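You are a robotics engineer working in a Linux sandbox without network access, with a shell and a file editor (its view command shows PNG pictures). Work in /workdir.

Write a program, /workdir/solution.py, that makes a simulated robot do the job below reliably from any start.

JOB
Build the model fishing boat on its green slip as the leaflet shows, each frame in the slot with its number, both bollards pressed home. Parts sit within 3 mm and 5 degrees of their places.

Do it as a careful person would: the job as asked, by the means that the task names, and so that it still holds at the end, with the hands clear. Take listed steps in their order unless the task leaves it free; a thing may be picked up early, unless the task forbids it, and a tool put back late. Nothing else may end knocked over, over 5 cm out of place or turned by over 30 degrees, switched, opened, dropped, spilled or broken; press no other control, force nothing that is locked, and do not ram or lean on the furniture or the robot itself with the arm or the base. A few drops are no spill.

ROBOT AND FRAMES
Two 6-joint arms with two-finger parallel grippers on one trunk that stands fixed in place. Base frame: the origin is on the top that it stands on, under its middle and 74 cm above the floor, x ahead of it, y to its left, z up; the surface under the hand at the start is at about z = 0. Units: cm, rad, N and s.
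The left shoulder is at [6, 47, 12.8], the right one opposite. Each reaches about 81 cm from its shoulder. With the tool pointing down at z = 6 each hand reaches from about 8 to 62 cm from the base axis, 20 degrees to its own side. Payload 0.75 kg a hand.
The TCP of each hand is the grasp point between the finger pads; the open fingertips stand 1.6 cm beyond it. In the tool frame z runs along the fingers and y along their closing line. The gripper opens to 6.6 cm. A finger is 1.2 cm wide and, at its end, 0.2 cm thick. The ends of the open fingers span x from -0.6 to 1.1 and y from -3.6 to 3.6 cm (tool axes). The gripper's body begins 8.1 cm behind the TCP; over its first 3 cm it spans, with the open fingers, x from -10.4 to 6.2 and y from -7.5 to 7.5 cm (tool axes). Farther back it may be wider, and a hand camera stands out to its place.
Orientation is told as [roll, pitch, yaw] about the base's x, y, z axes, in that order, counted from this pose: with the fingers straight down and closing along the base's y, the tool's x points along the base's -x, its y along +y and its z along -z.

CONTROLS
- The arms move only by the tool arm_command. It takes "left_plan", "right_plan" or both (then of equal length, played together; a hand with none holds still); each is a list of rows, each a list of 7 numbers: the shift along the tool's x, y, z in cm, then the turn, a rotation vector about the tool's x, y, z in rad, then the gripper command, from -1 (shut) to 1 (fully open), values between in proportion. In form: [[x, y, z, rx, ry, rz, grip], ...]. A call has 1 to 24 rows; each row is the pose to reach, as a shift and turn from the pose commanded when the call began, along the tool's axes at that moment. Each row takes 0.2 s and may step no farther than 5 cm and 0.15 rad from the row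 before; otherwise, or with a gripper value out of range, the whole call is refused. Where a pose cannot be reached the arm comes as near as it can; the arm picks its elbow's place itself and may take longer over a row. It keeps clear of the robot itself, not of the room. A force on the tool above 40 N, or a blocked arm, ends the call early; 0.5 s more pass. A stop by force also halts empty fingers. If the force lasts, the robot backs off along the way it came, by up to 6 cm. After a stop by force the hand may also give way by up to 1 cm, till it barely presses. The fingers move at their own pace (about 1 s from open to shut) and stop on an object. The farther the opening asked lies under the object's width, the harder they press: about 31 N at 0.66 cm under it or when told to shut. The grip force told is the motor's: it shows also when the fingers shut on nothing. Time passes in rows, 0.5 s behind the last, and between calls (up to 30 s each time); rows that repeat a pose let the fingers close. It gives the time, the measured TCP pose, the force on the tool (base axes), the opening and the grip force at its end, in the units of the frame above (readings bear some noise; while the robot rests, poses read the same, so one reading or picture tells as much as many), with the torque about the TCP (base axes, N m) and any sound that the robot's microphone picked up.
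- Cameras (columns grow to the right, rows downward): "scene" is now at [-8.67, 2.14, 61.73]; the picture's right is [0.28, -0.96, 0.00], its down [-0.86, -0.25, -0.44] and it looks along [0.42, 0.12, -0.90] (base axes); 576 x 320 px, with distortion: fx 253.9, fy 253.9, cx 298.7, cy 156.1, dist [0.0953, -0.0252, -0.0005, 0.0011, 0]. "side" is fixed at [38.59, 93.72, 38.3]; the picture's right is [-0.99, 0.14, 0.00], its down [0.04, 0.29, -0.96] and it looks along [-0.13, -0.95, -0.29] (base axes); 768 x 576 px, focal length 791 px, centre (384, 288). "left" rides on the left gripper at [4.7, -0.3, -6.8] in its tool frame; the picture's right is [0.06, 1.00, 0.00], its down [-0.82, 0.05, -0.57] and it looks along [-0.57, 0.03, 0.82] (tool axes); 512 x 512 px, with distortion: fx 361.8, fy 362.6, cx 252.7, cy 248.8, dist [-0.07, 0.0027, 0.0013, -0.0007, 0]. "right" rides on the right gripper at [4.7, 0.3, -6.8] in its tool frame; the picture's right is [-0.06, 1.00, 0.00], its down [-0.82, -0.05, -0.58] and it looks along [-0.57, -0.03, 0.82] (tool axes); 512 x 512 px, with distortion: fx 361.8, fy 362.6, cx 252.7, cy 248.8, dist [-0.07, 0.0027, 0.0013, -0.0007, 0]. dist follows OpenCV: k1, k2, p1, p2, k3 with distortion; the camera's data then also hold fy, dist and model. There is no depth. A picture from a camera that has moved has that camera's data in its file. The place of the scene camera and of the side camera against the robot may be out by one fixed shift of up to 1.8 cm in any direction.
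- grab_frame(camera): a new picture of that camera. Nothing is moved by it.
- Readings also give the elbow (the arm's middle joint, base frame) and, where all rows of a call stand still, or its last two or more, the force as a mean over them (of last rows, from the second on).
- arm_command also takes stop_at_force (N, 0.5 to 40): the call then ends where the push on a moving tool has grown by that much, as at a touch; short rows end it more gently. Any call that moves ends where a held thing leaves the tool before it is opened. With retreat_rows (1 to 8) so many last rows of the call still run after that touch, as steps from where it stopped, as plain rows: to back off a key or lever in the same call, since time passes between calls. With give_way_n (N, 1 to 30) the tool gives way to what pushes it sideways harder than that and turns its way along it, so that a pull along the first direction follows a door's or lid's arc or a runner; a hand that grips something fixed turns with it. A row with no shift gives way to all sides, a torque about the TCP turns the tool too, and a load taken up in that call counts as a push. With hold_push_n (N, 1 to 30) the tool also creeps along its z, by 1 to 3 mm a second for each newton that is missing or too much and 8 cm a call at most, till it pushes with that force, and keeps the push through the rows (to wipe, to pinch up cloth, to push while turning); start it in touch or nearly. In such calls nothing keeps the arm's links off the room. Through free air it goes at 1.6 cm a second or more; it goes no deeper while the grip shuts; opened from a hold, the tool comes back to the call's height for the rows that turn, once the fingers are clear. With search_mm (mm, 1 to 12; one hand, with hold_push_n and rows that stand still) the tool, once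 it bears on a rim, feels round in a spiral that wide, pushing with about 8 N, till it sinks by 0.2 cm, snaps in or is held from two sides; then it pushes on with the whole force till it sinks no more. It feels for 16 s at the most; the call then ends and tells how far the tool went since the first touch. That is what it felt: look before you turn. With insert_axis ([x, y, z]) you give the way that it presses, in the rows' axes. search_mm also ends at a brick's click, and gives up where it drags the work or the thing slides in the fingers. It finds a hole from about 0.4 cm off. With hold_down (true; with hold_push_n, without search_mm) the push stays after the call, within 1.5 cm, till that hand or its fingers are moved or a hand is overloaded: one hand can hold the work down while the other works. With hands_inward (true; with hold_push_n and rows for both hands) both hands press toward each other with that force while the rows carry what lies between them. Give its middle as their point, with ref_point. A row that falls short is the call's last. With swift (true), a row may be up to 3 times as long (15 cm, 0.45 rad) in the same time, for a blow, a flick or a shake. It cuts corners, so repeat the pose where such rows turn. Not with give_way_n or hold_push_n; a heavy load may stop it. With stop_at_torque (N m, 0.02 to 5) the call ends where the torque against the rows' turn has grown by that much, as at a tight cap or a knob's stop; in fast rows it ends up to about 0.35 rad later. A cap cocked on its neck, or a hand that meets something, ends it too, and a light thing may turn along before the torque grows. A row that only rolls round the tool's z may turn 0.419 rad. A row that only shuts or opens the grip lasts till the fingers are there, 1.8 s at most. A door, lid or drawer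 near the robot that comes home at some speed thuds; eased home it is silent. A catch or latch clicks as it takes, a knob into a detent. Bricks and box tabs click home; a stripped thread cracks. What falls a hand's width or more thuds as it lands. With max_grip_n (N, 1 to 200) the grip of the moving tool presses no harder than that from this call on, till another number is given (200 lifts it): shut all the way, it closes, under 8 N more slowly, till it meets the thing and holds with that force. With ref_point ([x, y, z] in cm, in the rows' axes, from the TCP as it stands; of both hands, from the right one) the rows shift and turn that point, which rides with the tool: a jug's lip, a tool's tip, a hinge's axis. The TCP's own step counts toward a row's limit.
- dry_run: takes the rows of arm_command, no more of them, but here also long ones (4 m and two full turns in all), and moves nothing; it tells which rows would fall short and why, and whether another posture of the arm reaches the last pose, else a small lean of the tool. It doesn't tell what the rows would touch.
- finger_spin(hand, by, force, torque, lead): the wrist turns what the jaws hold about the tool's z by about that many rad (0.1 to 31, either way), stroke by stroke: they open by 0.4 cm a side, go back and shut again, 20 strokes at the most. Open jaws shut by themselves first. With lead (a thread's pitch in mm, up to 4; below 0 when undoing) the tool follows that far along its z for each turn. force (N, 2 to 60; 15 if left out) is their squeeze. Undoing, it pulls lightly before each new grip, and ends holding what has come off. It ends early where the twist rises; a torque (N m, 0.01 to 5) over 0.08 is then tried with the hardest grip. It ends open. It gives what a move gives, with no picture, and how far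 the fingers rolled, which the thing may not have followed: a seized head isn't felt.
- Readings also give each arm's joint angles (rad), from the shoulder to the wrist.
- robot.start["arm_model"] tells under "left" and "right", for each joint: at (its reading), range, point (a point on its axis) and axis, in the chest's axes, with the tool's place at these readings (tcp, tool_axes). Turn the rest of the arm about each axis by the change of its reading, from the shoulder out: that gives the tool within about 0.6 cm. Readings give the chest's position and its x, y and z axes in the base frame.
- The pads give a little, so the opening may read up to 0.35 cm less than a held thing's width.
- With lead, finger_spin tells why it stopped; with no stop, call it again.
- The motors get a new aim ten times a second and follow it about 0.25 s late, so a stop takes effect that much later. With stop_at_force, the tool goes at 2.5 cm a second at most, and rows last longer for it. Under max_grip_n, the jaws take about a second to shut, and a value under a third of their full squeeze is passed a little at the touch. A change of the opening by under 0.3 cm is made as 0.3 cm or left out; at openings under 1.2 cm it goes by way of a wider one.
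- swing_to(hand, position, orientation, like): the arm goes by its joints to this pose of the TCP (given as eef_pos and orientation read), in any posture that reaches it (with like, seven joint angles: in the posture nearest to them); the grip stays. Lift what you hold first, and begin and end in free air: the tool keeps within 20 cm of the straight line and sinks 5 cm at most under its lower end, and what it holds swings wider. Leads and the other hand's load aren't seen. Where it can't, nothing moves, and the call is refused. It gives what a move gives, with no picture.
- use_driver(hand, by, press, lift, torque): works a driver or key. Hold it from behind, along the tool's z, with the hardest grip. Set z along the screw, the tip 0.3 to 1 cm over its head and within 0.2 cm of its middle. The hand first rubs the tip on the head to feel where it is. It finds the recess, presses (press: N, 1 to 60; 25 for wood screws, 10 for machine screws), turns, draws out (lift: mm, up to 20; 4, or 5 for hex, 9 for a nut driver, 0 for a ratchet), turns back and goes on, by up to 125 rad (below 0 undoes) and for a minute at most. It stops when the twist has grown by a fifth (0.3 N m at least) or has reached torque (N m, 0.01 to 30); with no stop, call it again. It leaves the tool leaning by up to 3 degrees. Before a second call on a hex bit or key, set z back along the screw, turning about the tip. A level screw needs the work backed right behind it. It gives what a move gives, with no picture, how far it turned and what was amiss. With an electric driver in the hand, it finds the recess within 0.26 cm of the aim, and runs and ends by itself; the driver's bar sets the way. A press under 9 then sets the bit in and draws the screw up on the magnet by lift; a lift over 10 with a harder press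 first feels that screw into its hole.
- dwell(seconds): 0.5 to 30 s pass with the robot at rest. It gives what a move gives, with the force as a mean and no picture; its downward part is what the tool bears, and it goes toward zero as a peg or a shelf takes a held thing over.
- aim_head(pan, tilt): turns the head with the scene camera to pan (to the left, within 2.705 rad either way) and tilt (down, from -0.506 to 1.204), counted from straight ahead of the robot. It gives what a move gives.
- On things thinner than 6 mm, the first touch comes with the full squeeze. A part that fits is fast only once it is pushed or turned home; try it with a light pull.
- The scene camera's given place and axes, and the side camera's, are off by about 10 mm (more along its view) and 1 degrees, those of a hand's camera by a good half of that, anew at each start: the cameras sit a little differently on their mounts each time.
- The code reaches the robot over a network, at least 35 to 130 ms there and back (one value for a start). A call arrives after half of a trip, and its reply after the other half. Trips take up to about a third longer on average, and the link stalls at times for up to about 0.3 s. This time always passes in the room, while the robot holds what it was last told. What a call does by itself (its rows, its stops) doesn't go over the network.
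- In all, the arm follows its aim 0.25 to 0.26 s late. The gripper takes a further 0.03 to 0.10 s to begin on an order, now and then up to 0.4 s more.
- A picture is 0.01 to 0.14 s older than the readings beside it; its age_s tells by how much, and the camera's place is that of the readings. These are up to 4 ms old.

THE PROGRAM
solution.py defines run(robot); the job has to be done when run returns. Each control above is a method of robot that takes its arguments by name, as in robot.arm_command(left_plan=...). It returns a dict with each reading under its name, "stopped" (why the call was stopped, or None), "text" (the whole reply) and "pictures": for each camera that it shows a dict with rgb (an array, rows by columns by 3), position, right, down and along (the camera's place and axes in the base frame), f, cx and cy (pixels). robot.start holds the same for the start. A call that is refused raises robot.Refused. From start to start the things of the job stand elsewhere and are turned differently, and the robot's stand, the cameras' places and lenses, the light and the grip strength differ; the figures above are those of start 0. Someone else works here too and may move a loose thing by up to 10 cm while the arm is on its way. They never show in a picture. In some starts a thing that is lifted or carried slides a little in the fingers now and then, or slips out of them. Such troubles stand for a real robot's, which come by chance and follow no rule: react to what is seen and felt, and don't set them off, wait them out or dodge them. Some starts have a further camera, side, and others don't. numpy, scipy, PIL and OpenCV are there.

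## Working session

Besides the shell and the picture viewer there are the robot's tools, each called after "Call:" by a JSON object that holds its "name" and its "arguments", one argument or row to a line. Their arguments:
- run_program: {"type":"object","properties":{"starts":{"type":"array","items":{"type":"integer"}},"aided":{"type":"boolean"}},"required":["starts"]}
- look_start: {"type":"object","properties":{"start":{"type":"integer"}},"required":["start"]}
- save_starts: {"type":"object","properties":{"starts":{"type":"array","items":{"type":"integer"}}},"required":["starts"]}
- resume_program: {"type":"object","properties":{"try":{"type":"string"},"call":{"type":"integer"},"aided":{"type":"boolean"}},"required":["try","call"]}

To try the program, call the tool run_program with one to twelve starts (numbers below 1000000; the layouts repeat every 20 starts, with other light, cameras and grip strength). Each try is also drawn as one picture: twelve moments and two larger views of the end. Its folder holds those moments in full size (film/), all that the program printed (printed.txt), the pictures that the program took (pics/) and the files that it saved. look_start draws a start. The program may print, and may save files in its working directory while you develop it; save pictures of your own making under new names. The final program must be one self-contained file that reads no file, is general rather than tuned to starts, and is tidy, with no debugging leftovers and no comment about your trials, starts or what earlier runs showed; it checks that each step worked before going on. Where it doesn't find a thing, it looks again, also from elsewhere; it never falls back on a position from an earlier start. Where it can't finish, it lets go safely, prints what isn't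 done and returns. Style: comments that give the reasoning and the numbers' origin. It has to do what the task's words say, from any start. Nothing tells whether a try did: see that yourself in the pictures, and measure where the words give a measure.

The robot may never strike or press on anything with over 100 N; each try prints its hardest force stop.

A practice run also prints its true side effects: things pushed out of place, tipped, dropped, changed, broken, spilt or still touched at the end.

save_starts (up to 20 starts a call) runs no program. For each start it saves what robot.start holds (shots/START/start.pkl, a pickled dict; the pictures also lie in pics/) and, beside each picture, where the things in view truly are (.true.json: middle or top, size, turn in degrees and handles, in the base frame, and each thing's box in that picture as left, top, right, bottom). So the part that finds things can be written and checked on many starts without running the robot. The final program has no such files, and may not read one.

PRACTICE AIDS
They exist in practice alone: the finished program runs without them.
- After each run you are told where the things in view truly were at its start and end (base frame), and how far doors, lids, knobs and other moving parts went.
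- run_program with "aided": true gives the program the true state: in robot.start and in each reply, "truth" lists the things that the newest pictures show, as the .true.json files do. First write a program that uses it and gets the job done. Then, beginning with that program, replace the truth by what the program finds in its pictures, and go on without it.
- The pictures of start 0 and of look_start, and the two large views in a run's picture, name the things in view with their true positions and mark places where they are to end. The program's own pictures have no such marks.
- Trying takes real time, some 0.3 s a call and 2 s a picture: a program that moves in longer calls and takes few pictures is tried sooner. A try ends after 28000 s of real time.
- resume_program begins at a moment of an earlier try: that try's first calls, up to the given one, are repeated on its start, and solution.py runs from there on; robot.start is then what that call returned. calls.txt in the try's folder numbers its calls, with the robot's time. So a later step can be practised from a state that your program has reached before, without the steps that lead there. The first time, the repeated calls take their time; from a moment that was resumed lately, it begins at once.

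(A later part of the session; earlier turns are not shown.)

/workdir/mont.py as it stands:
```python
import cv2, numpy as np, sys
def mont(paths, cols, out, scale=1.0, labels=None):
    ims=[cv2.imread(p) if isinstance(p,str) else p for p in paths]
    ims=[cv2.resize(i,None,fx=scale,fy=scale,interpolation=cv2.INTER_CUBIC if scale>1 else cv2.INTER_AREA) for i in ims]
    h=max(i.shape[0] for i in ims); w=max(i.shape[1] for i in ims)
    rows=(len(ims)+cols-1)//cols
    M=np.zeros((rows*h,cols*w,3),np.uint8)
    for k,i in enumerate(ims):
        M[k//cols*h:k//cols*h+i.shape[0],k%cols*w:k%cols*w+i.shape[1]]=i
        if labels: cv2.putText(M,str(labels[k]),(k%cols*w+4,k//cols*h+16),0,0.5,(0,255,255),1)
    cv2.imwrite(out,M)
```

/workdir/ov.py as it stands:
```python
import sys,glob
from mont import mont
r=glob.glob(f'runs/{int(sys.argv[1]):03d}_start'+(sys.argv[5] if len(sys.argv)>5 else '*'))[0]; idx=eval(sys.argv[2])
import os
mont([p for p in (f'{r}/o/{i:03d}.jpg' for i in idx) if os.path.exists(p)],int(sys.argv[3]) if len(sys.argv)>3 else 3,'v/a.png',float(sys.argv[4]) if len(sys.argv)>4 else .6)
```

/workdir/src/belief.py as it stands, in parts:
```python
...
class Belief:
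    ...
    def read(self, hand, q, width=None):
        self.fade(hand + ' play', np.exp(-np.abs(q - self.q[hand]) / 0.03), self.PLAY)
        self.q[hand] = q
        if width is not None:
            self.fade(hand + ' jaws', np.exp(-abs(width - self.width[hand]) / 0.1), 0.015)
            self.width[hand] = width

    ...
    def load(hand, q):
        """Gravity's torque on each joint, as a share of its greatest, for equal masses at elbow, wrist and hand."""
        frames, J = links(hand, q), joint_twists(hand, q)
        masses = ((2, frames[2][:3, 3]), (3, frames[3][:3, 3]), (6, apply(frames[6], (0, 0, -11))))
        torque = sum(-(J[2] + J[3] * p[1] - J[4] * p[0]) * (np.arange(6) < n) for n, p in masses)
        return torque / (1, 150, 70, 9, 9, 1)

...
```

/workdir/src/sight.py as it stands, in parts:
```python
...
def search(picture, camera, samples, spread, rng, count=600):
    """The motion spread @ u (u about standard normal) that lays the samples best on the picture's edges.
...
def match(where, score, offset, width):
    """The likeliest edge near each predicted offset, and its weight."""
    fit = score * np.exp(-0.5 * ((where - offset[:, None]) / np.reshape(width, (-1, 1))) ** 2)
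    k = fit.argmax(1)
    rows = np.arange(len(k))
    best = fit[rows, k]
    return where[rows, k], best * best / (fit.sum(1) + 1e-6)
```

```bash
cd /workdir && cat > pr.py <<'EOF'
import sys,glob,re
r=glob.glob(f'runs/{int(sys.argv[1]):03d}_start{sys.argv[2]}')[0]; L=open(r+'/printed.txt').read().split('\n')
a=next(i for i,l in enumerate(L) if re.search(sys.argv[3],l)); n=int(sys.argv[4]); skip=int(sys.argv[5]) if len(sys.argv)>5 else 0
for l in L[max(a+skip,0):a+skip+n]:
    if not re.match(r'(left|right)_',l): print(re.sub(r' +',' ',l.replace(' mm ','|').replace(' deg','').replace('finger ','f').replace('frame ','F').replace('stringer ','S'))[:170])
EOF
python pr.py 29 101 "plan keel" 110
```

```text
plan keel right 1.08 put 0.55 [0. 0. 3.9] [ 0. 0.5 -0.87] [-0. 0.87 0.5 ]
 [21 r keel] jump 0.8 
 [22 r keel] jump 0.3 
at grasp [ 1. 0.1 -2.7]|[-0.3 0.2 -0.1]
width 0.4 30.9
 [23 r keel] jump 0.3 keel:0.61/359 right f+:0.42/163
in hand [ 0.9 0.1 -1.8]|[0.1 0.2 0.1]
 [24 r keel] jump 0.2 keel:0.76/402 right f+:0.44/161
 [25 l keel] jump 1.6 keel:0.64/741
 sway 0.31
 [26 l keel] jump 0.4 keel:0.62/642
 off [[0.3, 0.4, 20.5], [0.0, 0.4, 20.1]] [0.9, 0.4, 3.9] grip [-0.1 -0.1 0.2]|[-0.1 -0.2 -0.1]
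 off [[0.3, 0.4, 9.5], [0.0, 0.4, 9.1]] [0.9, 0.4, 3.9] grip [-0.1 -0.1 0.2]|[-0.1 -0.2 -0.1]
 [27 l keel] jump 0.1 keel:0.77/622
 off [[3.1, 1.0, 16.1], [1.9, 1.1, 15.5]] [1.5, 0.2, 10.1] grip [-0.2 -0.4 0.2]|[-1.2 0. -0.4]
 [28 r keel] jump 0.3 keel:0.71/440 right f+:0.43/164
 [29 l keel] jump 0.5 keel:0.65/739
 [30 l keel] jump 0.1 keel:0.63/647
 off [[-0.7, -0.4, 18.5], [-0.7, -0.4, 19.2]] [0.2, -0.7, -1.5] grip [-0.2 -0.1 0.3]|[-0.2 -0.2 -0.1]
 off [[-0.7, -0.4, 7.5], [-0.7, -0.4, 8.2]] [0.2, -0.7, -1.5] grip [-0.2 -0.1 0.3]|[-0.2 -0.2 -0.1]
 [31 l keel] jump 0.3 keel:0.75/648
 off [[-0.7, 0.6, 14.7], [-0.3, 0.6, 14.0]] [0.5, -1.8, 9.5] grip [-0.2 -0.4 0.2]|[-1.5 -0.1 -0.7]
 [32 r keel] jump 0.5 keel:0.71/422 right f+:0.40/163
 [33 l keel] jump 0.1 keel:0.71/733
 [34 l keel] jump 0.2 keel:0.82/645
 off [[-0.3, -0.2, 19.6], [-0.2, -0.2, 19.3]] [3.3, 2.4, 1.0] grip [-0.4 -0.2 0.1]|[-1.4 -0.2 -0.8]
 off [[0.4, -0.2, 8.6], [0.5, -0.2, 8.3]] [3.3, 2.4, 1.0] grip [-0.4 -0.2 0.1]|[-1.4 -0.2 -0.8]
 [35 l keel] jump 0.2 keel:0.78/622
 off [[1.8, 0.6, 16.0], [1.5, 0.6, 15.1]] [0.6, -1.8, 7.5] grip [-0.4 -0.3 0.1]|[-1.5 -0.1 -0.9]
 [36 r keel] jump 0.5 keel:0.72/435 right f+:0.46/162
 [37 l keel] jump 0.1 keel:0.67/741
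 [38 l keel] jump 0.3 keel:0.66/655
 off [[-0.6, -0.3, 19.2], [-1.0, -0.3, 19.5]] [-0.1, 1.1, -0.6] grip [-0.2 -0.1 0.3]|[-0.2 -0.2 -0.2]
 off [[-0.6, 0.4, 8.2], [-1.0, 0.4, 8.5]] [-0.1, 1.1, -0.6] grip [-0.2 -0.1 0.3]|[-0.2 -0.2 -0.2]
 [39 l keel] jump 0.0 keel:0.74/675
 off [[-1.4, 2.4, 16.1], [-0.7, 2.4, 15.3]] [-0.3, 0.3, 8.2] grip [-0.3 -0.4 0.2]|[-1.6 0.3 -0.9]
 [40 r keel] jump 0.4 keel:0.70/433 right f+:0.43/163
 [41 l keel] jump 0.1 keel:0.66/750
 [42 l keel] jump 0.0 keel:0.64/657
 off [[0.5, 0.1, 18.7], [-0.2, 0.1, 19.5]] [-1.3, -0.5, -0.1] grip [-0.3 -0.1 0.4]|[-0.3 0.3 -0.1]
 off [[-0.2, 0.1, 7.7], [-0.9, 0.1, 8.5]] [-1.3, -0.5, -0.1] grip [-0.3 -0.1 0.4]|[-0.3 0.3 -0.1]
 [43 l keel] jump 0.3 keel:0.75/655
 off [[0.5, 1.1, 16.0], [-1.2, 1.1, 14.7]] [-0.9, -1.8, 9.4] grip [-0.4 -0.4 0.4]|[-1.6 0.5 -0.9]
 [44 r keel] jump 0.4 keel:0.71/419 right f+:0.40/163
 [45 l keel] jump 0.0 keel:0.63/762
 [46 l keel] jump 0.1 keel:0.63/658
 off [[-0.6, -0.2, 19.0], [-1.0, -0.2, 19.2]] [-1.6, -2.9, -2.5] grip [-0.4 -0.1 0.5]|[-0.2 0.4 -0. ]
 off [[-0.6, -0.9, 8.0], [-1.0, -0.9, 8.2]] [-1.6, -2.9, -2.5] grip [-0.4 -0.1 0.5]|[-0.2 0.4 -0. ]
 [47 l keel] jump 0.0 keel:0.76/660
 off [[-0.8, 0.6, 14.4], [-0.7, 0.6, 13.7]] [-0.5, -1.6, 6.1] grip [-0.4 -0.4 0.4]|[-1.3 0.5 -0.5]
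 [48 r keel] jump 0.5 keel:0.71/428 right f+:0.43/164
 [49 l keel] jump 0.1 keel:0.61/751
keel: it does not go in
RECOVER keel
CHECKPOINT trouble1 call 138
 [50 r keel] jump 0.4 keel:0.51/354 right f+:0.44/142
 [51 r keel] jump 0.5 keel:0.69/434 right f+:0.46/161
 [52 l keel] jump 1.1 keel:0.68/519
 sway 0.31
 [53 l keel] jump 0.2 keel:0.75/479
 off [[0.3, 0.1, 19.4], [0.4, 0.1, 18.9]] [1.1, 1.6, -1.2] grip [ 0.2 0. -0.7]|[-0.1 0.5 0. ]
 off [[0.3, 0.1, 8.4], [0.4, 0.1, 7.9]] [1.1, 1.6, -1.2] grip [ 0.2 0. -0.7]|[-0.1 0.5 0. ]
 [54 l keel] jump 0.1 keel:0.77/463
 off [[-0.3, 0.7, 14.6], [0.0, 0.7, 13.9]] [0.5, -1.7, 9.9] grip [ 0.2 -0.1 -1.1]|[-1. 0.9 -0.4]
 [55 r keel] jump 1.0 keel:0.68/431 right f+:0.45/163
 [56 l keel] jump 0.4 keel:0.66/526
 [57 l keel] jump 0.1 keel:0.75/483
 off [[-0.0, -0.3, 19.1], [-0.1, -0.3, 18.5]] [0.1, -1.6, -2.2] grip [ 0.2 0.1 -1.3]|[-0.2 1. 0.1]
 off [[-0.0, -0.3, 8.1], [-0.1, -0.3, 7.5]] [0.1, -1.6, -2.2] grip [ 0.2 0.1 -1.3]|[-0.2 1. 0.1]
 [58 l keel] jump 0.0 keel:0.78/474
 off [[2.2, 0.6, 15.9], [1.6, 0.6, 15.2]] [0.6, -0.6, 7.3] grip [ 0.1 -0.1 -1.4]|[-0.5 1.3 -0.1]
 [59 r keel] jump 0.6 keel:0.66/414 right f+:0.45/165
 [60 l keel] jump 0.4 keel:0.70/552
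 [61 l keel] jump 0.2 keel:0.67/481
 off [[0.1, 0.2, 19.0], [0.0, 0.2, 19.1]] [-2.3, -1.0, -1.3] grip [ 0.1 0.1 -1.2]|[0.2 1.3 0.1]
 off [[0.8, 0.2, 8.0], [0.7, 0.2, 8.1]] [-2.3, -1.0, -1.3] grip [ 0.1 0.1 -1.2]|[0.2 1.3 0.1]
 [62 l keel] jump 0.1 keel:0.76/474
 off [[-0.7, 0.6, 14.5], [0.0, 0.6, 13.9]] [0.5, -0.8, 9.1] grip [ 0.1 -0.2 -1.2]|[-1.1 1.4 -0.2]
 [63 r keel] jump 0.7 keel:0.67/415 right f+:0.45/165
 [64 l keel] jump 0.2 keel:0.70/530
 [65 l keel] jump 0.1 keel:0.64/485
 off [[-0.3, -0.1, 19.0], [-0.8, -0.1, 18.4]] [2.9, 4.4, -4.1] grip [ 0.1 0.1 -1.2]|[0.2 1.4 0.2]
 off [[-0.3, 0.6, 8.0], [-0.8, 0.6, 7.4]] [2.9, 4.4, -4.1] grip [ 0.1 0.1 -1.2]|[0.2 1.4 0.2]
 [66 l keel] jump 0.1 keel:0.77/489
 off [[1.3, 0.9, 16.0], [0.3, 0.9, 14.2]] [-0.6, -4.7, 7.6] grip [ 0.1 -0.2 -1.3]|[-0.9 1.4 -0.3]
 [67 r keel] jump 0.8 keel:0.68/427 right f+:0.45/165
 [68 l keel] jump 0.3 keel:0.73/545
 [69 l keel] jump 0.1 keel:0.64/494
 off [[-0.1, -0.7, 19.2], [-0.8, -0.7, 19.1]] [-1.5, -1.5, -1.6] grip [ 0.1 0.1 -1.2]|[0.2 1.3 0.1]
 [70 l keel] jump 0.0 keel:0.75/493
 off [[-0.6, 0.1, 19.9], [0.4, 0.1, 19.3]] [-1.7, -0.8, -0.5] grip [ 0.1 0.1 -1.2]|[0.1 1.2 0.1]
 off [[-1.3, 0.1, 8.9], [-0.3, 0.1, 8.3]] [-1.7, -0.8, -0.5] grip [ 0.1 0.1 -1.2]|[0.1 1.2 0.1]
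 [71 l keel] jump 0.0 keel:0.77/485
 off [[2.2, 1.3, 16.0], [1.5, 1.3, 15.1]] [1.7, 0.2, 7.9] grip [ 0. -0.1 -1.2]|[-0.7 1.6 -0.1]
 [72 r keel] jump 0.7 keel:0.67/436 right f+:0.48/164
 [73 l keel] jump 0.2 keel:0.71/560
 [74 l keel] jump 0.2 keel:0.62/491
 off [[-0.6, -0.4, 18.5], [-0.4, -0.4, 19.5]] [-0.5, 0.1, -0.9] grip [-0. 0.1 -1.1]|[0.2 1.7 0.1]
 off [[-0.6, -1.1, 7.5], [-0.4, -1.1, 8.5]] [-0.5, 0.1, -0.9] grip [-0. 0.1 -1.1]|[0.2 1.7 0.1]
 [75 l keel] jump 0.0 keel:0.79/435
 off [[-1.0, 0.1, 11.4], [-0.6, 0.1, 11.4]] [0.6, 1.6, 3.6] grip [ 0. -0. -1.2]|[-0.4 1.7 -0.1]
 off [[-1.0, 0.1, 14.4], [-0.6, 0.1, 14.4]] [0.6, 1.6, 3.6] grip [ 0. -0. -1.2]|[-0.4 1.7 -0.1]
 [76 l keel] jump 0.0 keel:0.73/343
 off [[-0.7, 0.4, -0.2], [-0.3, 0.4, -0.2]] [-0.1, -1.2, 8.3] grip [ 0.1 -0.2 -1.2]|[-1. 1.6 -0.2]
 [77 l keel] jump 0.0 
 [78 r keel] jump 0.5 
seated keel [ 0.4 0.3 -0. ]|[-0. -0.2 0. ] [0.013 0.017 0.036 0.005 0.002 0.002]
DONE keel [0.05 0.22] cpu 58
CHECKPOINT keel call 248
plan F1 left 4.88 put inf [1.4 0. 3.8] [-0.71 0. -0.71] [ 0.71 0. -0.71]
```

```bash
cd /workdir && python ov.py 29 "[26,27,54,55]" 2 .8 101; python - <<'EOF'
import json
for k in (0,1,19):
    t=json.load(open(f'/workdir/shots/{k}/pics/000_scene.true.json')); print(k,[x['name'] for x in t['things']], [k for k in t if k!='things'])
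EOF
```

```text
0 ['boat keel', 'red dot frame', 'orange dot frame', 'yellow dot frame', 'green dot frame', 'blue dot frame', 'purple dot frame', 'deck stringer', 'deck stringer', 'boat deck', 'white wheelhouse', 'wheelhouse roof', 'hatch cover', 'boat funnel', 'tall mast', 'short mast'] ['time_s']
1 ['boat keel', 'red dot frame', 'orange dot frame', 'yellow dot frame', 'green dot frame', 'blue dot frame', 'purple dot frame', 'deck stringer', 'deck stringer', 'boat deck', 'white wheelhouse', 'wheelhouse roof', 'hatch cover', 'boat funnel', 'tall mast', 'short mast'] ['time_s']
19 ['boat keel', 'red dot frame', 'orange dot frame', 'yellow dot frame', 'green dot frame', 'blue dot frame', 'purple dot frame', 'deck stringer', 'deck stringer', 'boat deck', 'white wheelhouse', 'wheelhouse roof', 'hatch cover', 'boat funnel', 'tall mast', 'short mast'] ['time_s']
```

View /workdir/v/a.png

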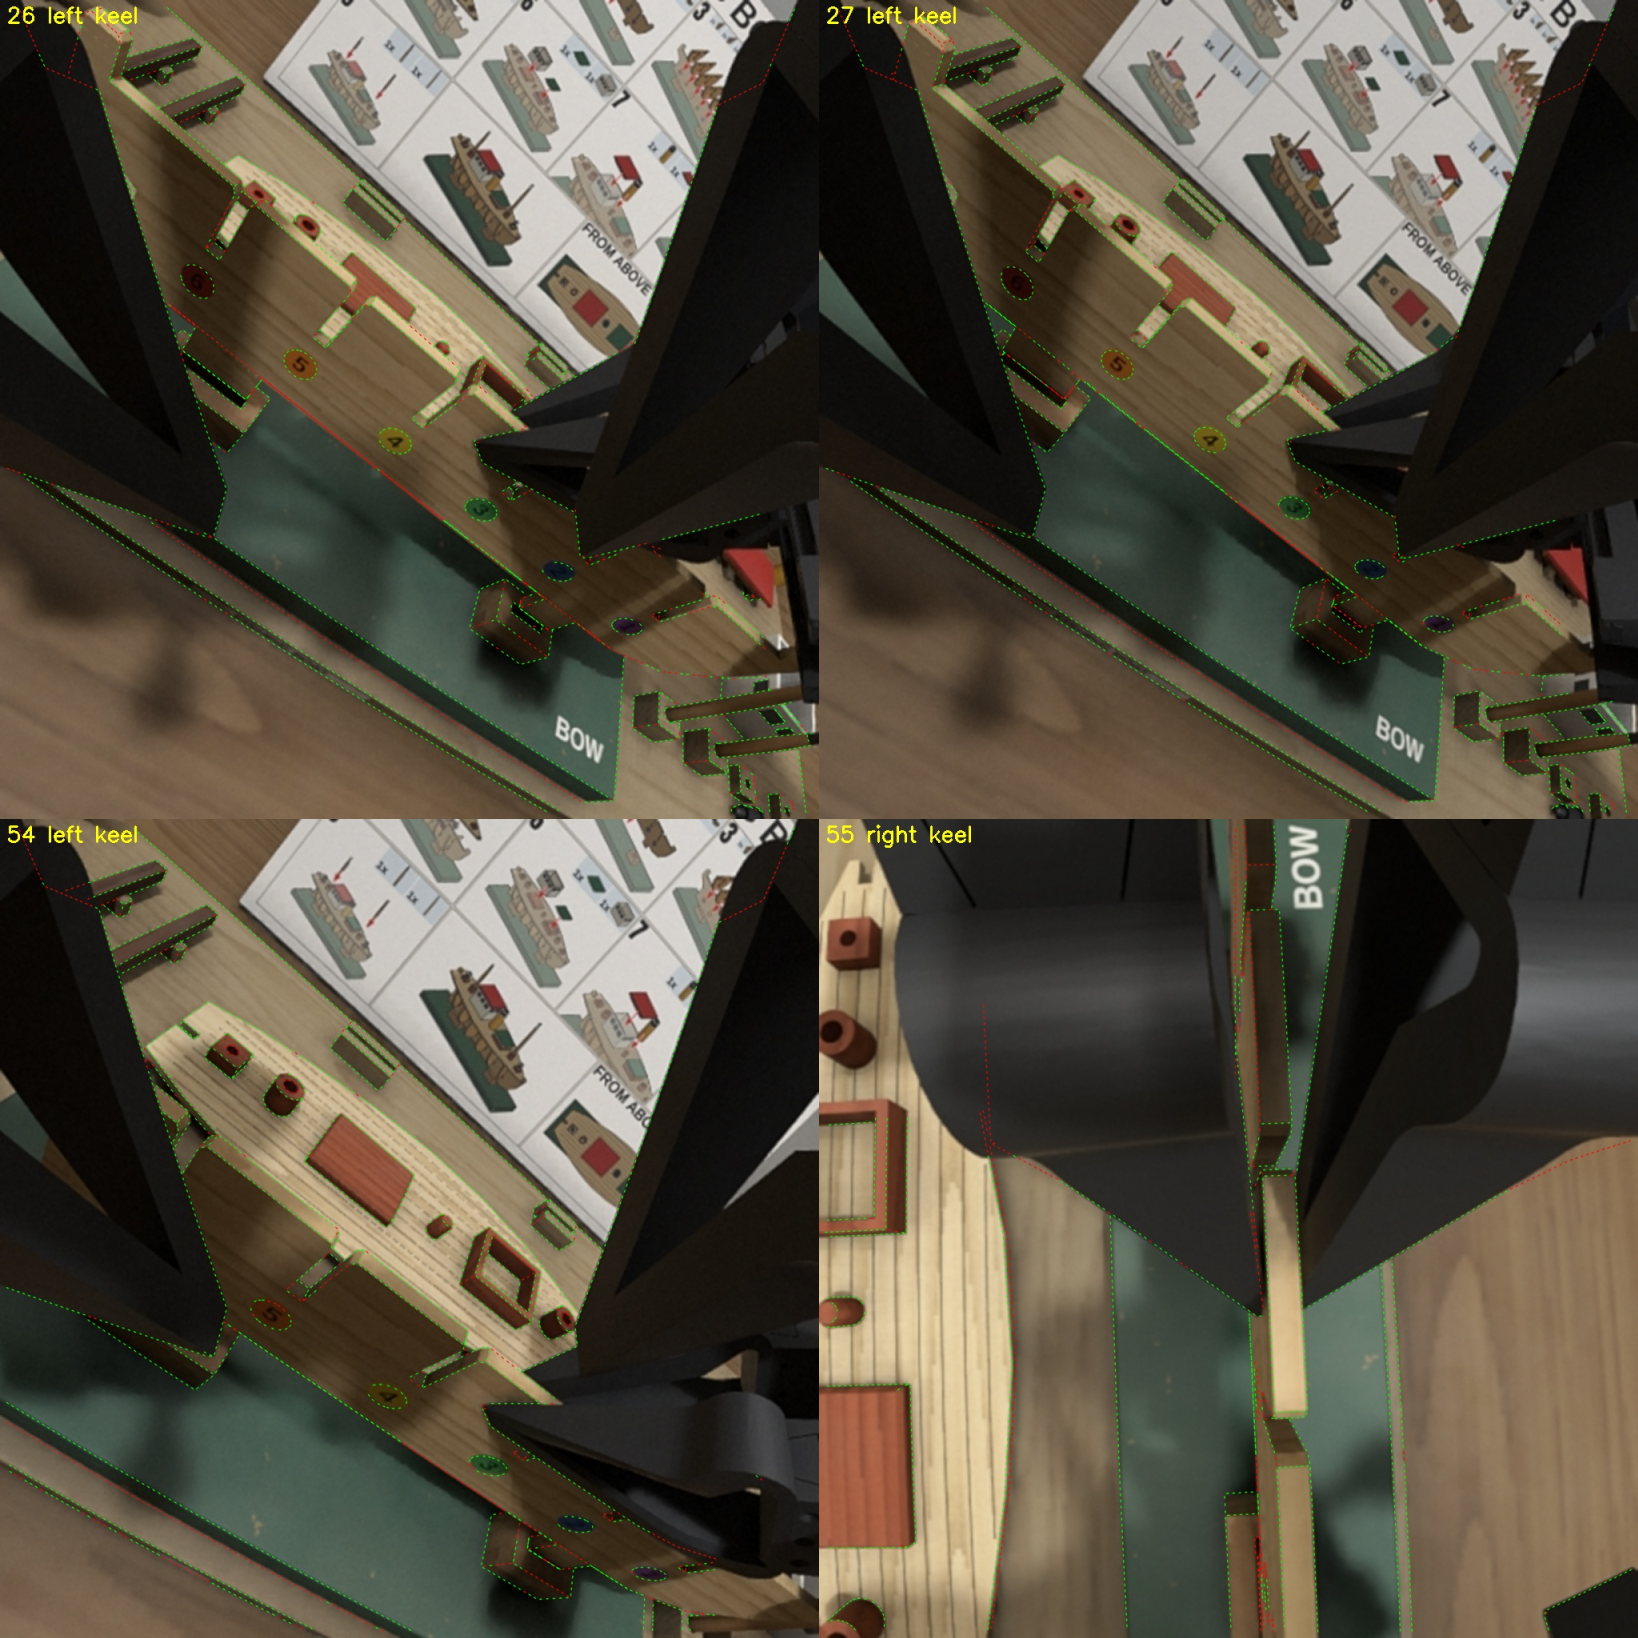

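```bash
cd /workdir && cat > off.py <<'EOF'
"""compact view of the insertions: after each sink, where the part is"""
import sys,glob,re,ast
import numpy as np
r=glob.glob(f'runs/{int(sys.argv[1]):03d}_start{sys.argv[2]}')[0]; L=open(r+'/printed.txt').read().split('\n'); want=sys.argv[3]
tag='';prev=''; out=[]
for i,l in enumerate(L):
    m=re.match(r'  \[(\d+) (.) (.*?)\] jump',l)
    if m: tag=m[3]; k=m[1]
    if not re.search(want,tag): continue
    if l.startswith('      off'):
        kind='aim' if prev.startswith('      off') else 'at'
        m=re.match(r' +off (\[\[.*\]\]) (\[.*?\]) grip (.*)',l); d=np.array(ast.literal_eval(m[1]))
        if kind=='aim': flag=True
        elif globals().get('flag'):
            flag=False; print(k,tag,' '.join('%.1f'%x for x in d[0]),'|',' '.join('%.1f'%x for x in d[1]),'F',m[2].replace(',',''),re.sub(r' +',' ',m[3].replace(' mm ','').replace(' deg','')))
    elif l and l[0]!=' ' and re.match('seated|[a-z 0-9]+: ',l) and not re.match('(left|right)_',l): print(re.sub(' +',' ',l)[:100])
    prev=l
EOF
python off.py 29 101 "deck|frame 4"; python off.py 29 118 "frame 3|wheelh"
```

```text
142 frame 4 -0.3 0.6 49.6 | -0.3 0.7 49.6 F [-1.8 6.1 -1.1] [-0.1 0.1 0.3][-0.1 -0.2 0.1]
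146 frame 4 1.4 -1.9 51.3 | 1.4 -2.0 51.2 F [1.5 -1.5 4.1] [-0.2 0.1 0.4][ 0. -0.2 0.1]
150 frame 4 1.3 -1.9 54.3 | 1.3 -1.9 54.3 F [-0.7 2.3 1.2] [-0.2 0.1 0.4][ 0. -0.2 0.3]
154 frame 4 1.0 -1.2 51.5 | 1.0 -1.1 51.5 F [-0.3 -1.1 2.8] [-0.2 0.1 0.4][ 0. -0.2 0.3]
158 frame 4 0.1 -0.1 52.2 | 0.1 -0.1 52.2 F [-0.5 1.2 1.7] [-0.3 0.1 0.4][ 0.1 -0.2 0.3]
163 frame 4 0.1 -0.6 46.4 | 0.1 -0.7 46.5 F [-0.9 2.2 0.1] [-0.2 0.1 0.4][ 0.1 -0.2 0.2]
165 frame 4 0.9 0.4 24.5 | 0.9 0.4 24.3 F [-1.8 7.8 -0.6] [-0.2 0.1 0.3][ 0. -0.4 0.1]
169 frame 4 0.0 0.1 24.0 | 0.0 -0.0 23.7 F [1.4 -2.5 4.7] [-0.3 0.1 0.3][ 0.1 -0.5 0.2]
173 frame 4 1.3 -0.1 28.2 | 1.3 -0.0 28.1 F [-1.1 2.1 2.2] [-0.2 0.1 0.2][ 0. -0.4 0.1]
177 frame 4 0.5 0.8 24.3 | 0.5 0.7 24.1 F [0.4 0.4 3.1] [-0.2 0.1 0.2][ 0.3 -0.5 0.1]
181 frame 4 -1.0 0.1 27.7 | -1.0 0.2 27.7 F [-0.2 1.8 1.6] [-0.2 0. 0.2][ 0.1 -0.4 0.2]
185 frame 4 0.4 -0.5 24.6 | 0.4 -0.5 24.6 F [2.1 -2.9 3.9] [-0.2 0. 0.2][ 0. -0.5 0.2]
frame 4: it does not go in
192 frame 4 0.4 0.4 47.6 | 0.4 0.4 47.7 F [-1.9 5.7 0.2] [-0.3 0.1 0.2][-0. 0.1 -0. ]
194 frame 4 -0.7 0.6 24.9 | -0.7 0.5 24.9 F [-1.4 1.9 -0.3] [-0.6 0.1 0.2][-0. 0.3 -0. ]
198 frame 4 -0.4 0.6 23.9 | -0.4 0.7 23.9 F [-4.5 11.0 -2.3] [-0.6 0.1 0.2][0.2 0.2 0. ]
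204 frame 4 -0.1 0.8 20.3 | -0.1 0.5 20.5 F [-0.6 4.2 1.8] [-0.7 -0.2 0.3][-0.3 0.5 0.1]
205 frame 4 -0.1 -0.1 1.5 | -0.1 -0.2 1.5 F [2.1 -9.0 2.4] [-0.7 -0.1 0.2][-0.5 0.4 0.2]
seated frame 4 [-0.2 -0.2 0.1] mm [0.1 0.3 0.1] deg [0.014 0.012 0.022 0.003 0.005 0.002]
279 deck -1.3 -0.5 1.6 | -0.2 -0.2 17.0 F [0.9 1.7 6.6] [-0. 0.4 0.5][ 2.3 0.2 -0.2]
284 deck -0.6 -0.6 1.8 | -0.8 -0.2 17.7 F [1.9 3.1 7.4] [0.1 0.8 1.5][ 4.5 -0.6 -0.1]
289 deck 2.4 0.4 1.8 | 1.0 0.8 17.8 F [0.2 2.9 10.1] [-0. 1.6 1.7][ 6.9 -1. -0.1]
deck: it has turned in the fingers
298 deck 0.1 -0.5 6.7 | 3.5 -0.3 16.4 F [0.4 -1.7 9.0] [-0.2 0.1 0.2][ 0.7 -0.1 -0.2]
302 deck -0.6 -0.5 -0.6 | 2.9 0.1 18.4 F [0.7 0.2 12.5] [-0.2 1.2 -0.4][ 3.8 -0.3 -0.2]
308 deck -0.5 0.1 2.1 | -2.8 0.2 10.0 F [-5.1 -6.8 -2.5] [-0.2 1.3 -1.7][ 5.3 -0.7 -0.2]
309 deck -0.0 -0.0 -5.7 | 7.1 0.3 8.0 F [-0.2 0.7 15.6] [-0.2 2.3 -1.8][ 7.9 -0.6 -0.3]
deck: the right arm stopped short: stopped in row 9 (right hand): the held thing left the tool; the 
316 deck -0.6 -1.7 -4.3 | -0.0 -0.0 28.0 F [-1.1 -5.8 7.8] [-0.4 1.2 1. ][ 5.5 0.3 -0.1]
319 deck 1.5 -1.7 -4.2 | 2.0 -0.1 28.4 F [-1.0 -0.3 12.9] [-0.9 3.7 2.1][22.5 1.1 0.3]
deck: it has turned in the fingers
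329 deck 1.4 0.3 12.2 | 1.7 0.3 8.3 F [0.9 -0.1 3.0] [-0.2 -0.2 0.3][-0.4 0.1 0.1]
333 deck -0.8 0.7 14.2 | 1.1 0.8 9.1 F [0.9 0.7 2.4] [-0.2 -0.4 0.3][-1.1 0.1 0.3]
337 deck 0.3 0.3 12.2 | 0.9 0.3 9.0 F [1.8 3.6 2.5] [-0.1 -0.5 0.3][-1.1 -0. 0.1]
341 deck -0.0 0.7 12.4 | 0.9 0.7 9.0 F [-0.2 0.4 2.3] [-0.2 -0.4 0.4][-1. 0.2 0.4]
345 deck 0.7 1.0 14.5 | 0.1 1.0 13.8 F [-1.5 -1.8 7.6] [-0. -0.4 0.4][-0.4 -0.1 0.2]
349 deck -0.6 0.9 14.3 | 1.3 1.0 8.5 F [0.7 0.2 2.8] [-0.1 -0.5 0.2][-1. 0.1 0.3]
deck: it does not go in
358 deck -0.4 0.3 15.6 | 0.2 0.4 7.9 F [-0.9 0.8 2.6] [-0. -0.4 0.2][-0.9 -0.3 -0. ]
362 deck 1.2 1.3 15.6 | 0.8 1.3 9.0 F [1.4 1.0 3.3] [ 0. -0.4 0.2][-1.1 -0.7 0. ]
366 deck 0.8 1.3 15.7 | 0.6 1.4 7.9 F [0.0 0.8 3.7] [ 0.1 -0.6 0.2][-1.8 -0.6 -0. ]
370 deck 0.3 1.5 15.6 | 0.1 1.6 7.6 F [0.5 -0.1 2.2] [-0.1 -0.4 -0. ][-1.2 -0.5 0.1]
375 deck -0.5 0.8 15.8 | 0.1 0.9 7.1 F [0.6 1.0 3.5] [ 0.2 -0.7 0.1][-1.8 -0.8 -0. ]
379 deck 0.2 0.8 15.6 | -0.3 0.9 7.2 F [-0.6 0.4 2.7] [ 0. -0.5 -0.2][-1.4 -0.5 0.1]
deck: it does not go in
388 deck -1.4 0.8 14.6 | -0.2 0.8 7.3 F [0.7 1.3 3.5] [ 0. -0.4 0.2][-1. 0. 0.1]
392 deck 0.6 0.7 14.5 | 1.0 0.8 10.0 F [1.4 1.0 3.7] [ 0. -0.3 0.3][-1.1 -0.2 0.4]
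397 deck -1.6 1.6 15.3 | -0.6 1.6 14.3 F [-1.7 -1.4 8.7] [ 0.1 -0.4 0.3][-0.6 -0.3 0.1]
402 deck -0.2 1.6 16.2 | 0.5 1.7 7.4 F [0.6 1.7 2.7] [-0. -0.5 0.2][-1.3 -0.2 0.2]
408 deck 0.6 -0.2 15.1 | 0.3 -0.0 4.9 F [-3.5 -5.1 -1.2] [-0.5 0. 0.6][-1.3 -0.3 0.5]
413 deck 0.6 1.1 16.0 | 0.4 1.2 8.6 F [0.2 0.5 3.7] [-0.4 0.1 0.6][-0.9 -0.3 0.1]
deck: it does not go in
422 deck 3.6 1.3 13.8 | 1.1 1.3 17.0 F [-0.7 2.2 14.6] [-0. 0.4 0.2][ 1.5 -0.2 -0.1]
426 deck 0.2 0.3 8.1 | 0.1 0.3 6.0 F [0.7 1.7 2.6] [-0.1 0. 0.1][ 0.3 -0.2 0.2]
427 deck 0.8 1.2 1.2 | 0.5 1.2 2.7 F [0.0 2.2 12.4] [-0.2 0.3 0.2][ 0.9 -0.2 0.1]
428 deck 1.3 1.5 1.1 | 1.0 1.6 2.6 F [-0.8 1.7 16.4] [-0.4 0.5 0.3][1.9 0.4 0.1]
deck: it does not go down
68 frame 3 0.1 -0.3 51.1 | 0.1 -0.5 51.1 F [1.2 -4.4 3.5] [-0.3 -0. 0.2][0. 0.4 0.1]
73 frame 3 -0.6 0.4 50.9 | -0.6 0.4 50.8 F [-0.8 11.5 -1.6] [-0.4 -0. 0.3][0.2 0.6 0.4]
77 frame 3 -0.9 1.3 53.9 | -0.9 1.2 53.9 F [1.1 -4.1 3.9] [-0.4 0. 0.4][0.2 0.7 0.4]
81 frame 3 -0.0 0.0 52.9 | -0.0 -0.0 52.9 F [-0.2 3.4 0.0] [-0.4 -0. 0.2][0.2 0.5 0.3]
85 frame 3 1.0 1.2 52.1 | 1.0 1.2 52.1 F [-0.2 -1.5 2.3] [-0.4 0. 0.3][0.2 0.5 0.3]
91 frame 3 -0.3 0.8 49.1 | -0.3 0.9 49.2 F [-0.7 -0.6 2.8] [-0.2 -0. 0.3][0.1 0.3 0.2]
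93 frame 3 -0.5 -0.5 24.2 | -0.5 -0.4 24.2 F [-1.5 7.1 -0.1] [-0.4 -0. 0.2][-0.1 0.5 0.2]
97 frame 3 -0.6 -0.2 26.7 | -0.6 -0.3 26.8 F [0.5 -1.8 4.4] [-0.3 0.1 0.2][0.2 0.6 0.2]
101 frame 3 -1.1 -0.2 25.6 | -1.1 -0.2 25.7 F [0.5 -4.5 3.8] [-0.3 0.1 0.2][0.2 0.6 0.1]
105 frame 3 0.4 -1.2 27.1 | 0.4 -1.2 26.8 F [-1.1 8.8 -0.6] [-0.3 0.1 0.1][0.3 0.6 0.2]
111 frame 3 0.5 -0.5 24.8 | 0.5 -0.7 24.8 F [-0.6 11.9 -1.1] [-0.4 0.1 0.1][0.4 0.7 0.2]
117 frame 3 0.1 -0.5 28.2 | 0.1 -0.8 28.2 F [0.2 1.9 4.4] [-0.4 -0.2 0.1][-0.3 0.6 0.1]
frame 3: it does not go in
129 frame 3 0.8 -0.3 46.9 | 0.8 -0.3 46.9 F [0.7 -4.8 1.1] [ 2.5 -1. 0.7][ 1. -6.4 1.8]
131 frame 3 0.3 -0.0 21.6 | 0.3 -0.0 21.6 F [0.0 0.8 2.0] [ 2.6 -1.1 0.5][ 1.1 -6.1 1.9]
132 frame 3 0.2 0.1 0.6 | 0.2 0.2 0.5 F [-2.2 -0.3 7.7] [ 2.6 -1.2 0.4][ 0.7 -6.1 2. ]
seated frame 3 [-0.3 0. 0.2] mm [ 0. 0.4 -0.6] deg [0.017 0.011 0.015 0.003 0.003 0.002]
233 wheelhouse 0.6 -0.1 5.3 | 0.3 0.1 5.1 F [-0.3 -1.7 1.7] [-0.1 -0.2 0.1][-0.1 0.2 -0.2]
237 wheelhouse 0.3 -1.2 5.1 | 0.1 -1.0 4.7 F [0.9 1.5 3.7] [-0.1 -0.2 0.1][ 0.1 0.2 -0.3]
241 wheelhouse -0.6 -0.3 5.3 | -0.8 -0.1 5.0 F [-1.4 -0.3 3.4] [-0.1 -0.2 0. ][ 0.1 0.1 -0.3]
245 wheelhouse 0.6 -2.0 6.6 | 0.3 -1.8 6.6 F [-0.5 -1.1 4.2] [-0.1 -0.2 0.1][ 0.2 -0. -0.3]
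249 wheelhouse 1.0 0.2 6.0 | 0.8 0.4 4.8 F [-1.5 -2.9 0.5] [-0.1 -0.3 0.1][ 0.1 0.1 -0.3]
253 wheelhouse 0.5 1.1 6.2 | 0.4 1.2 5.6 F [0.9 1.9 4.6] [-0.1 -0.2 0.1][-0. -0. -0.1]
wheelhouse: it does not go in
260 wheelhouse -0.1 0.6 0.7 | 0.1 0.4 -0.2 F [-3.4 -7.5 -1.7] [-0.1 -0. 0.1][ 0.1 0.1 -0.3]
261 wheelhouse -0.1 -0.5 0.4 | 0.0 -0.6 -0.3 F [-3.0 -8.5 0.5] [-0.2 -0.1 0.1][ 0.1 0. -0.5]
seated wheelhouse [ 0.2 -0.2 -0. ] mm [ 0.1 -0.2 0. ] deg [0.012 0.013 0.013 0.002 0.004 0.002]
```

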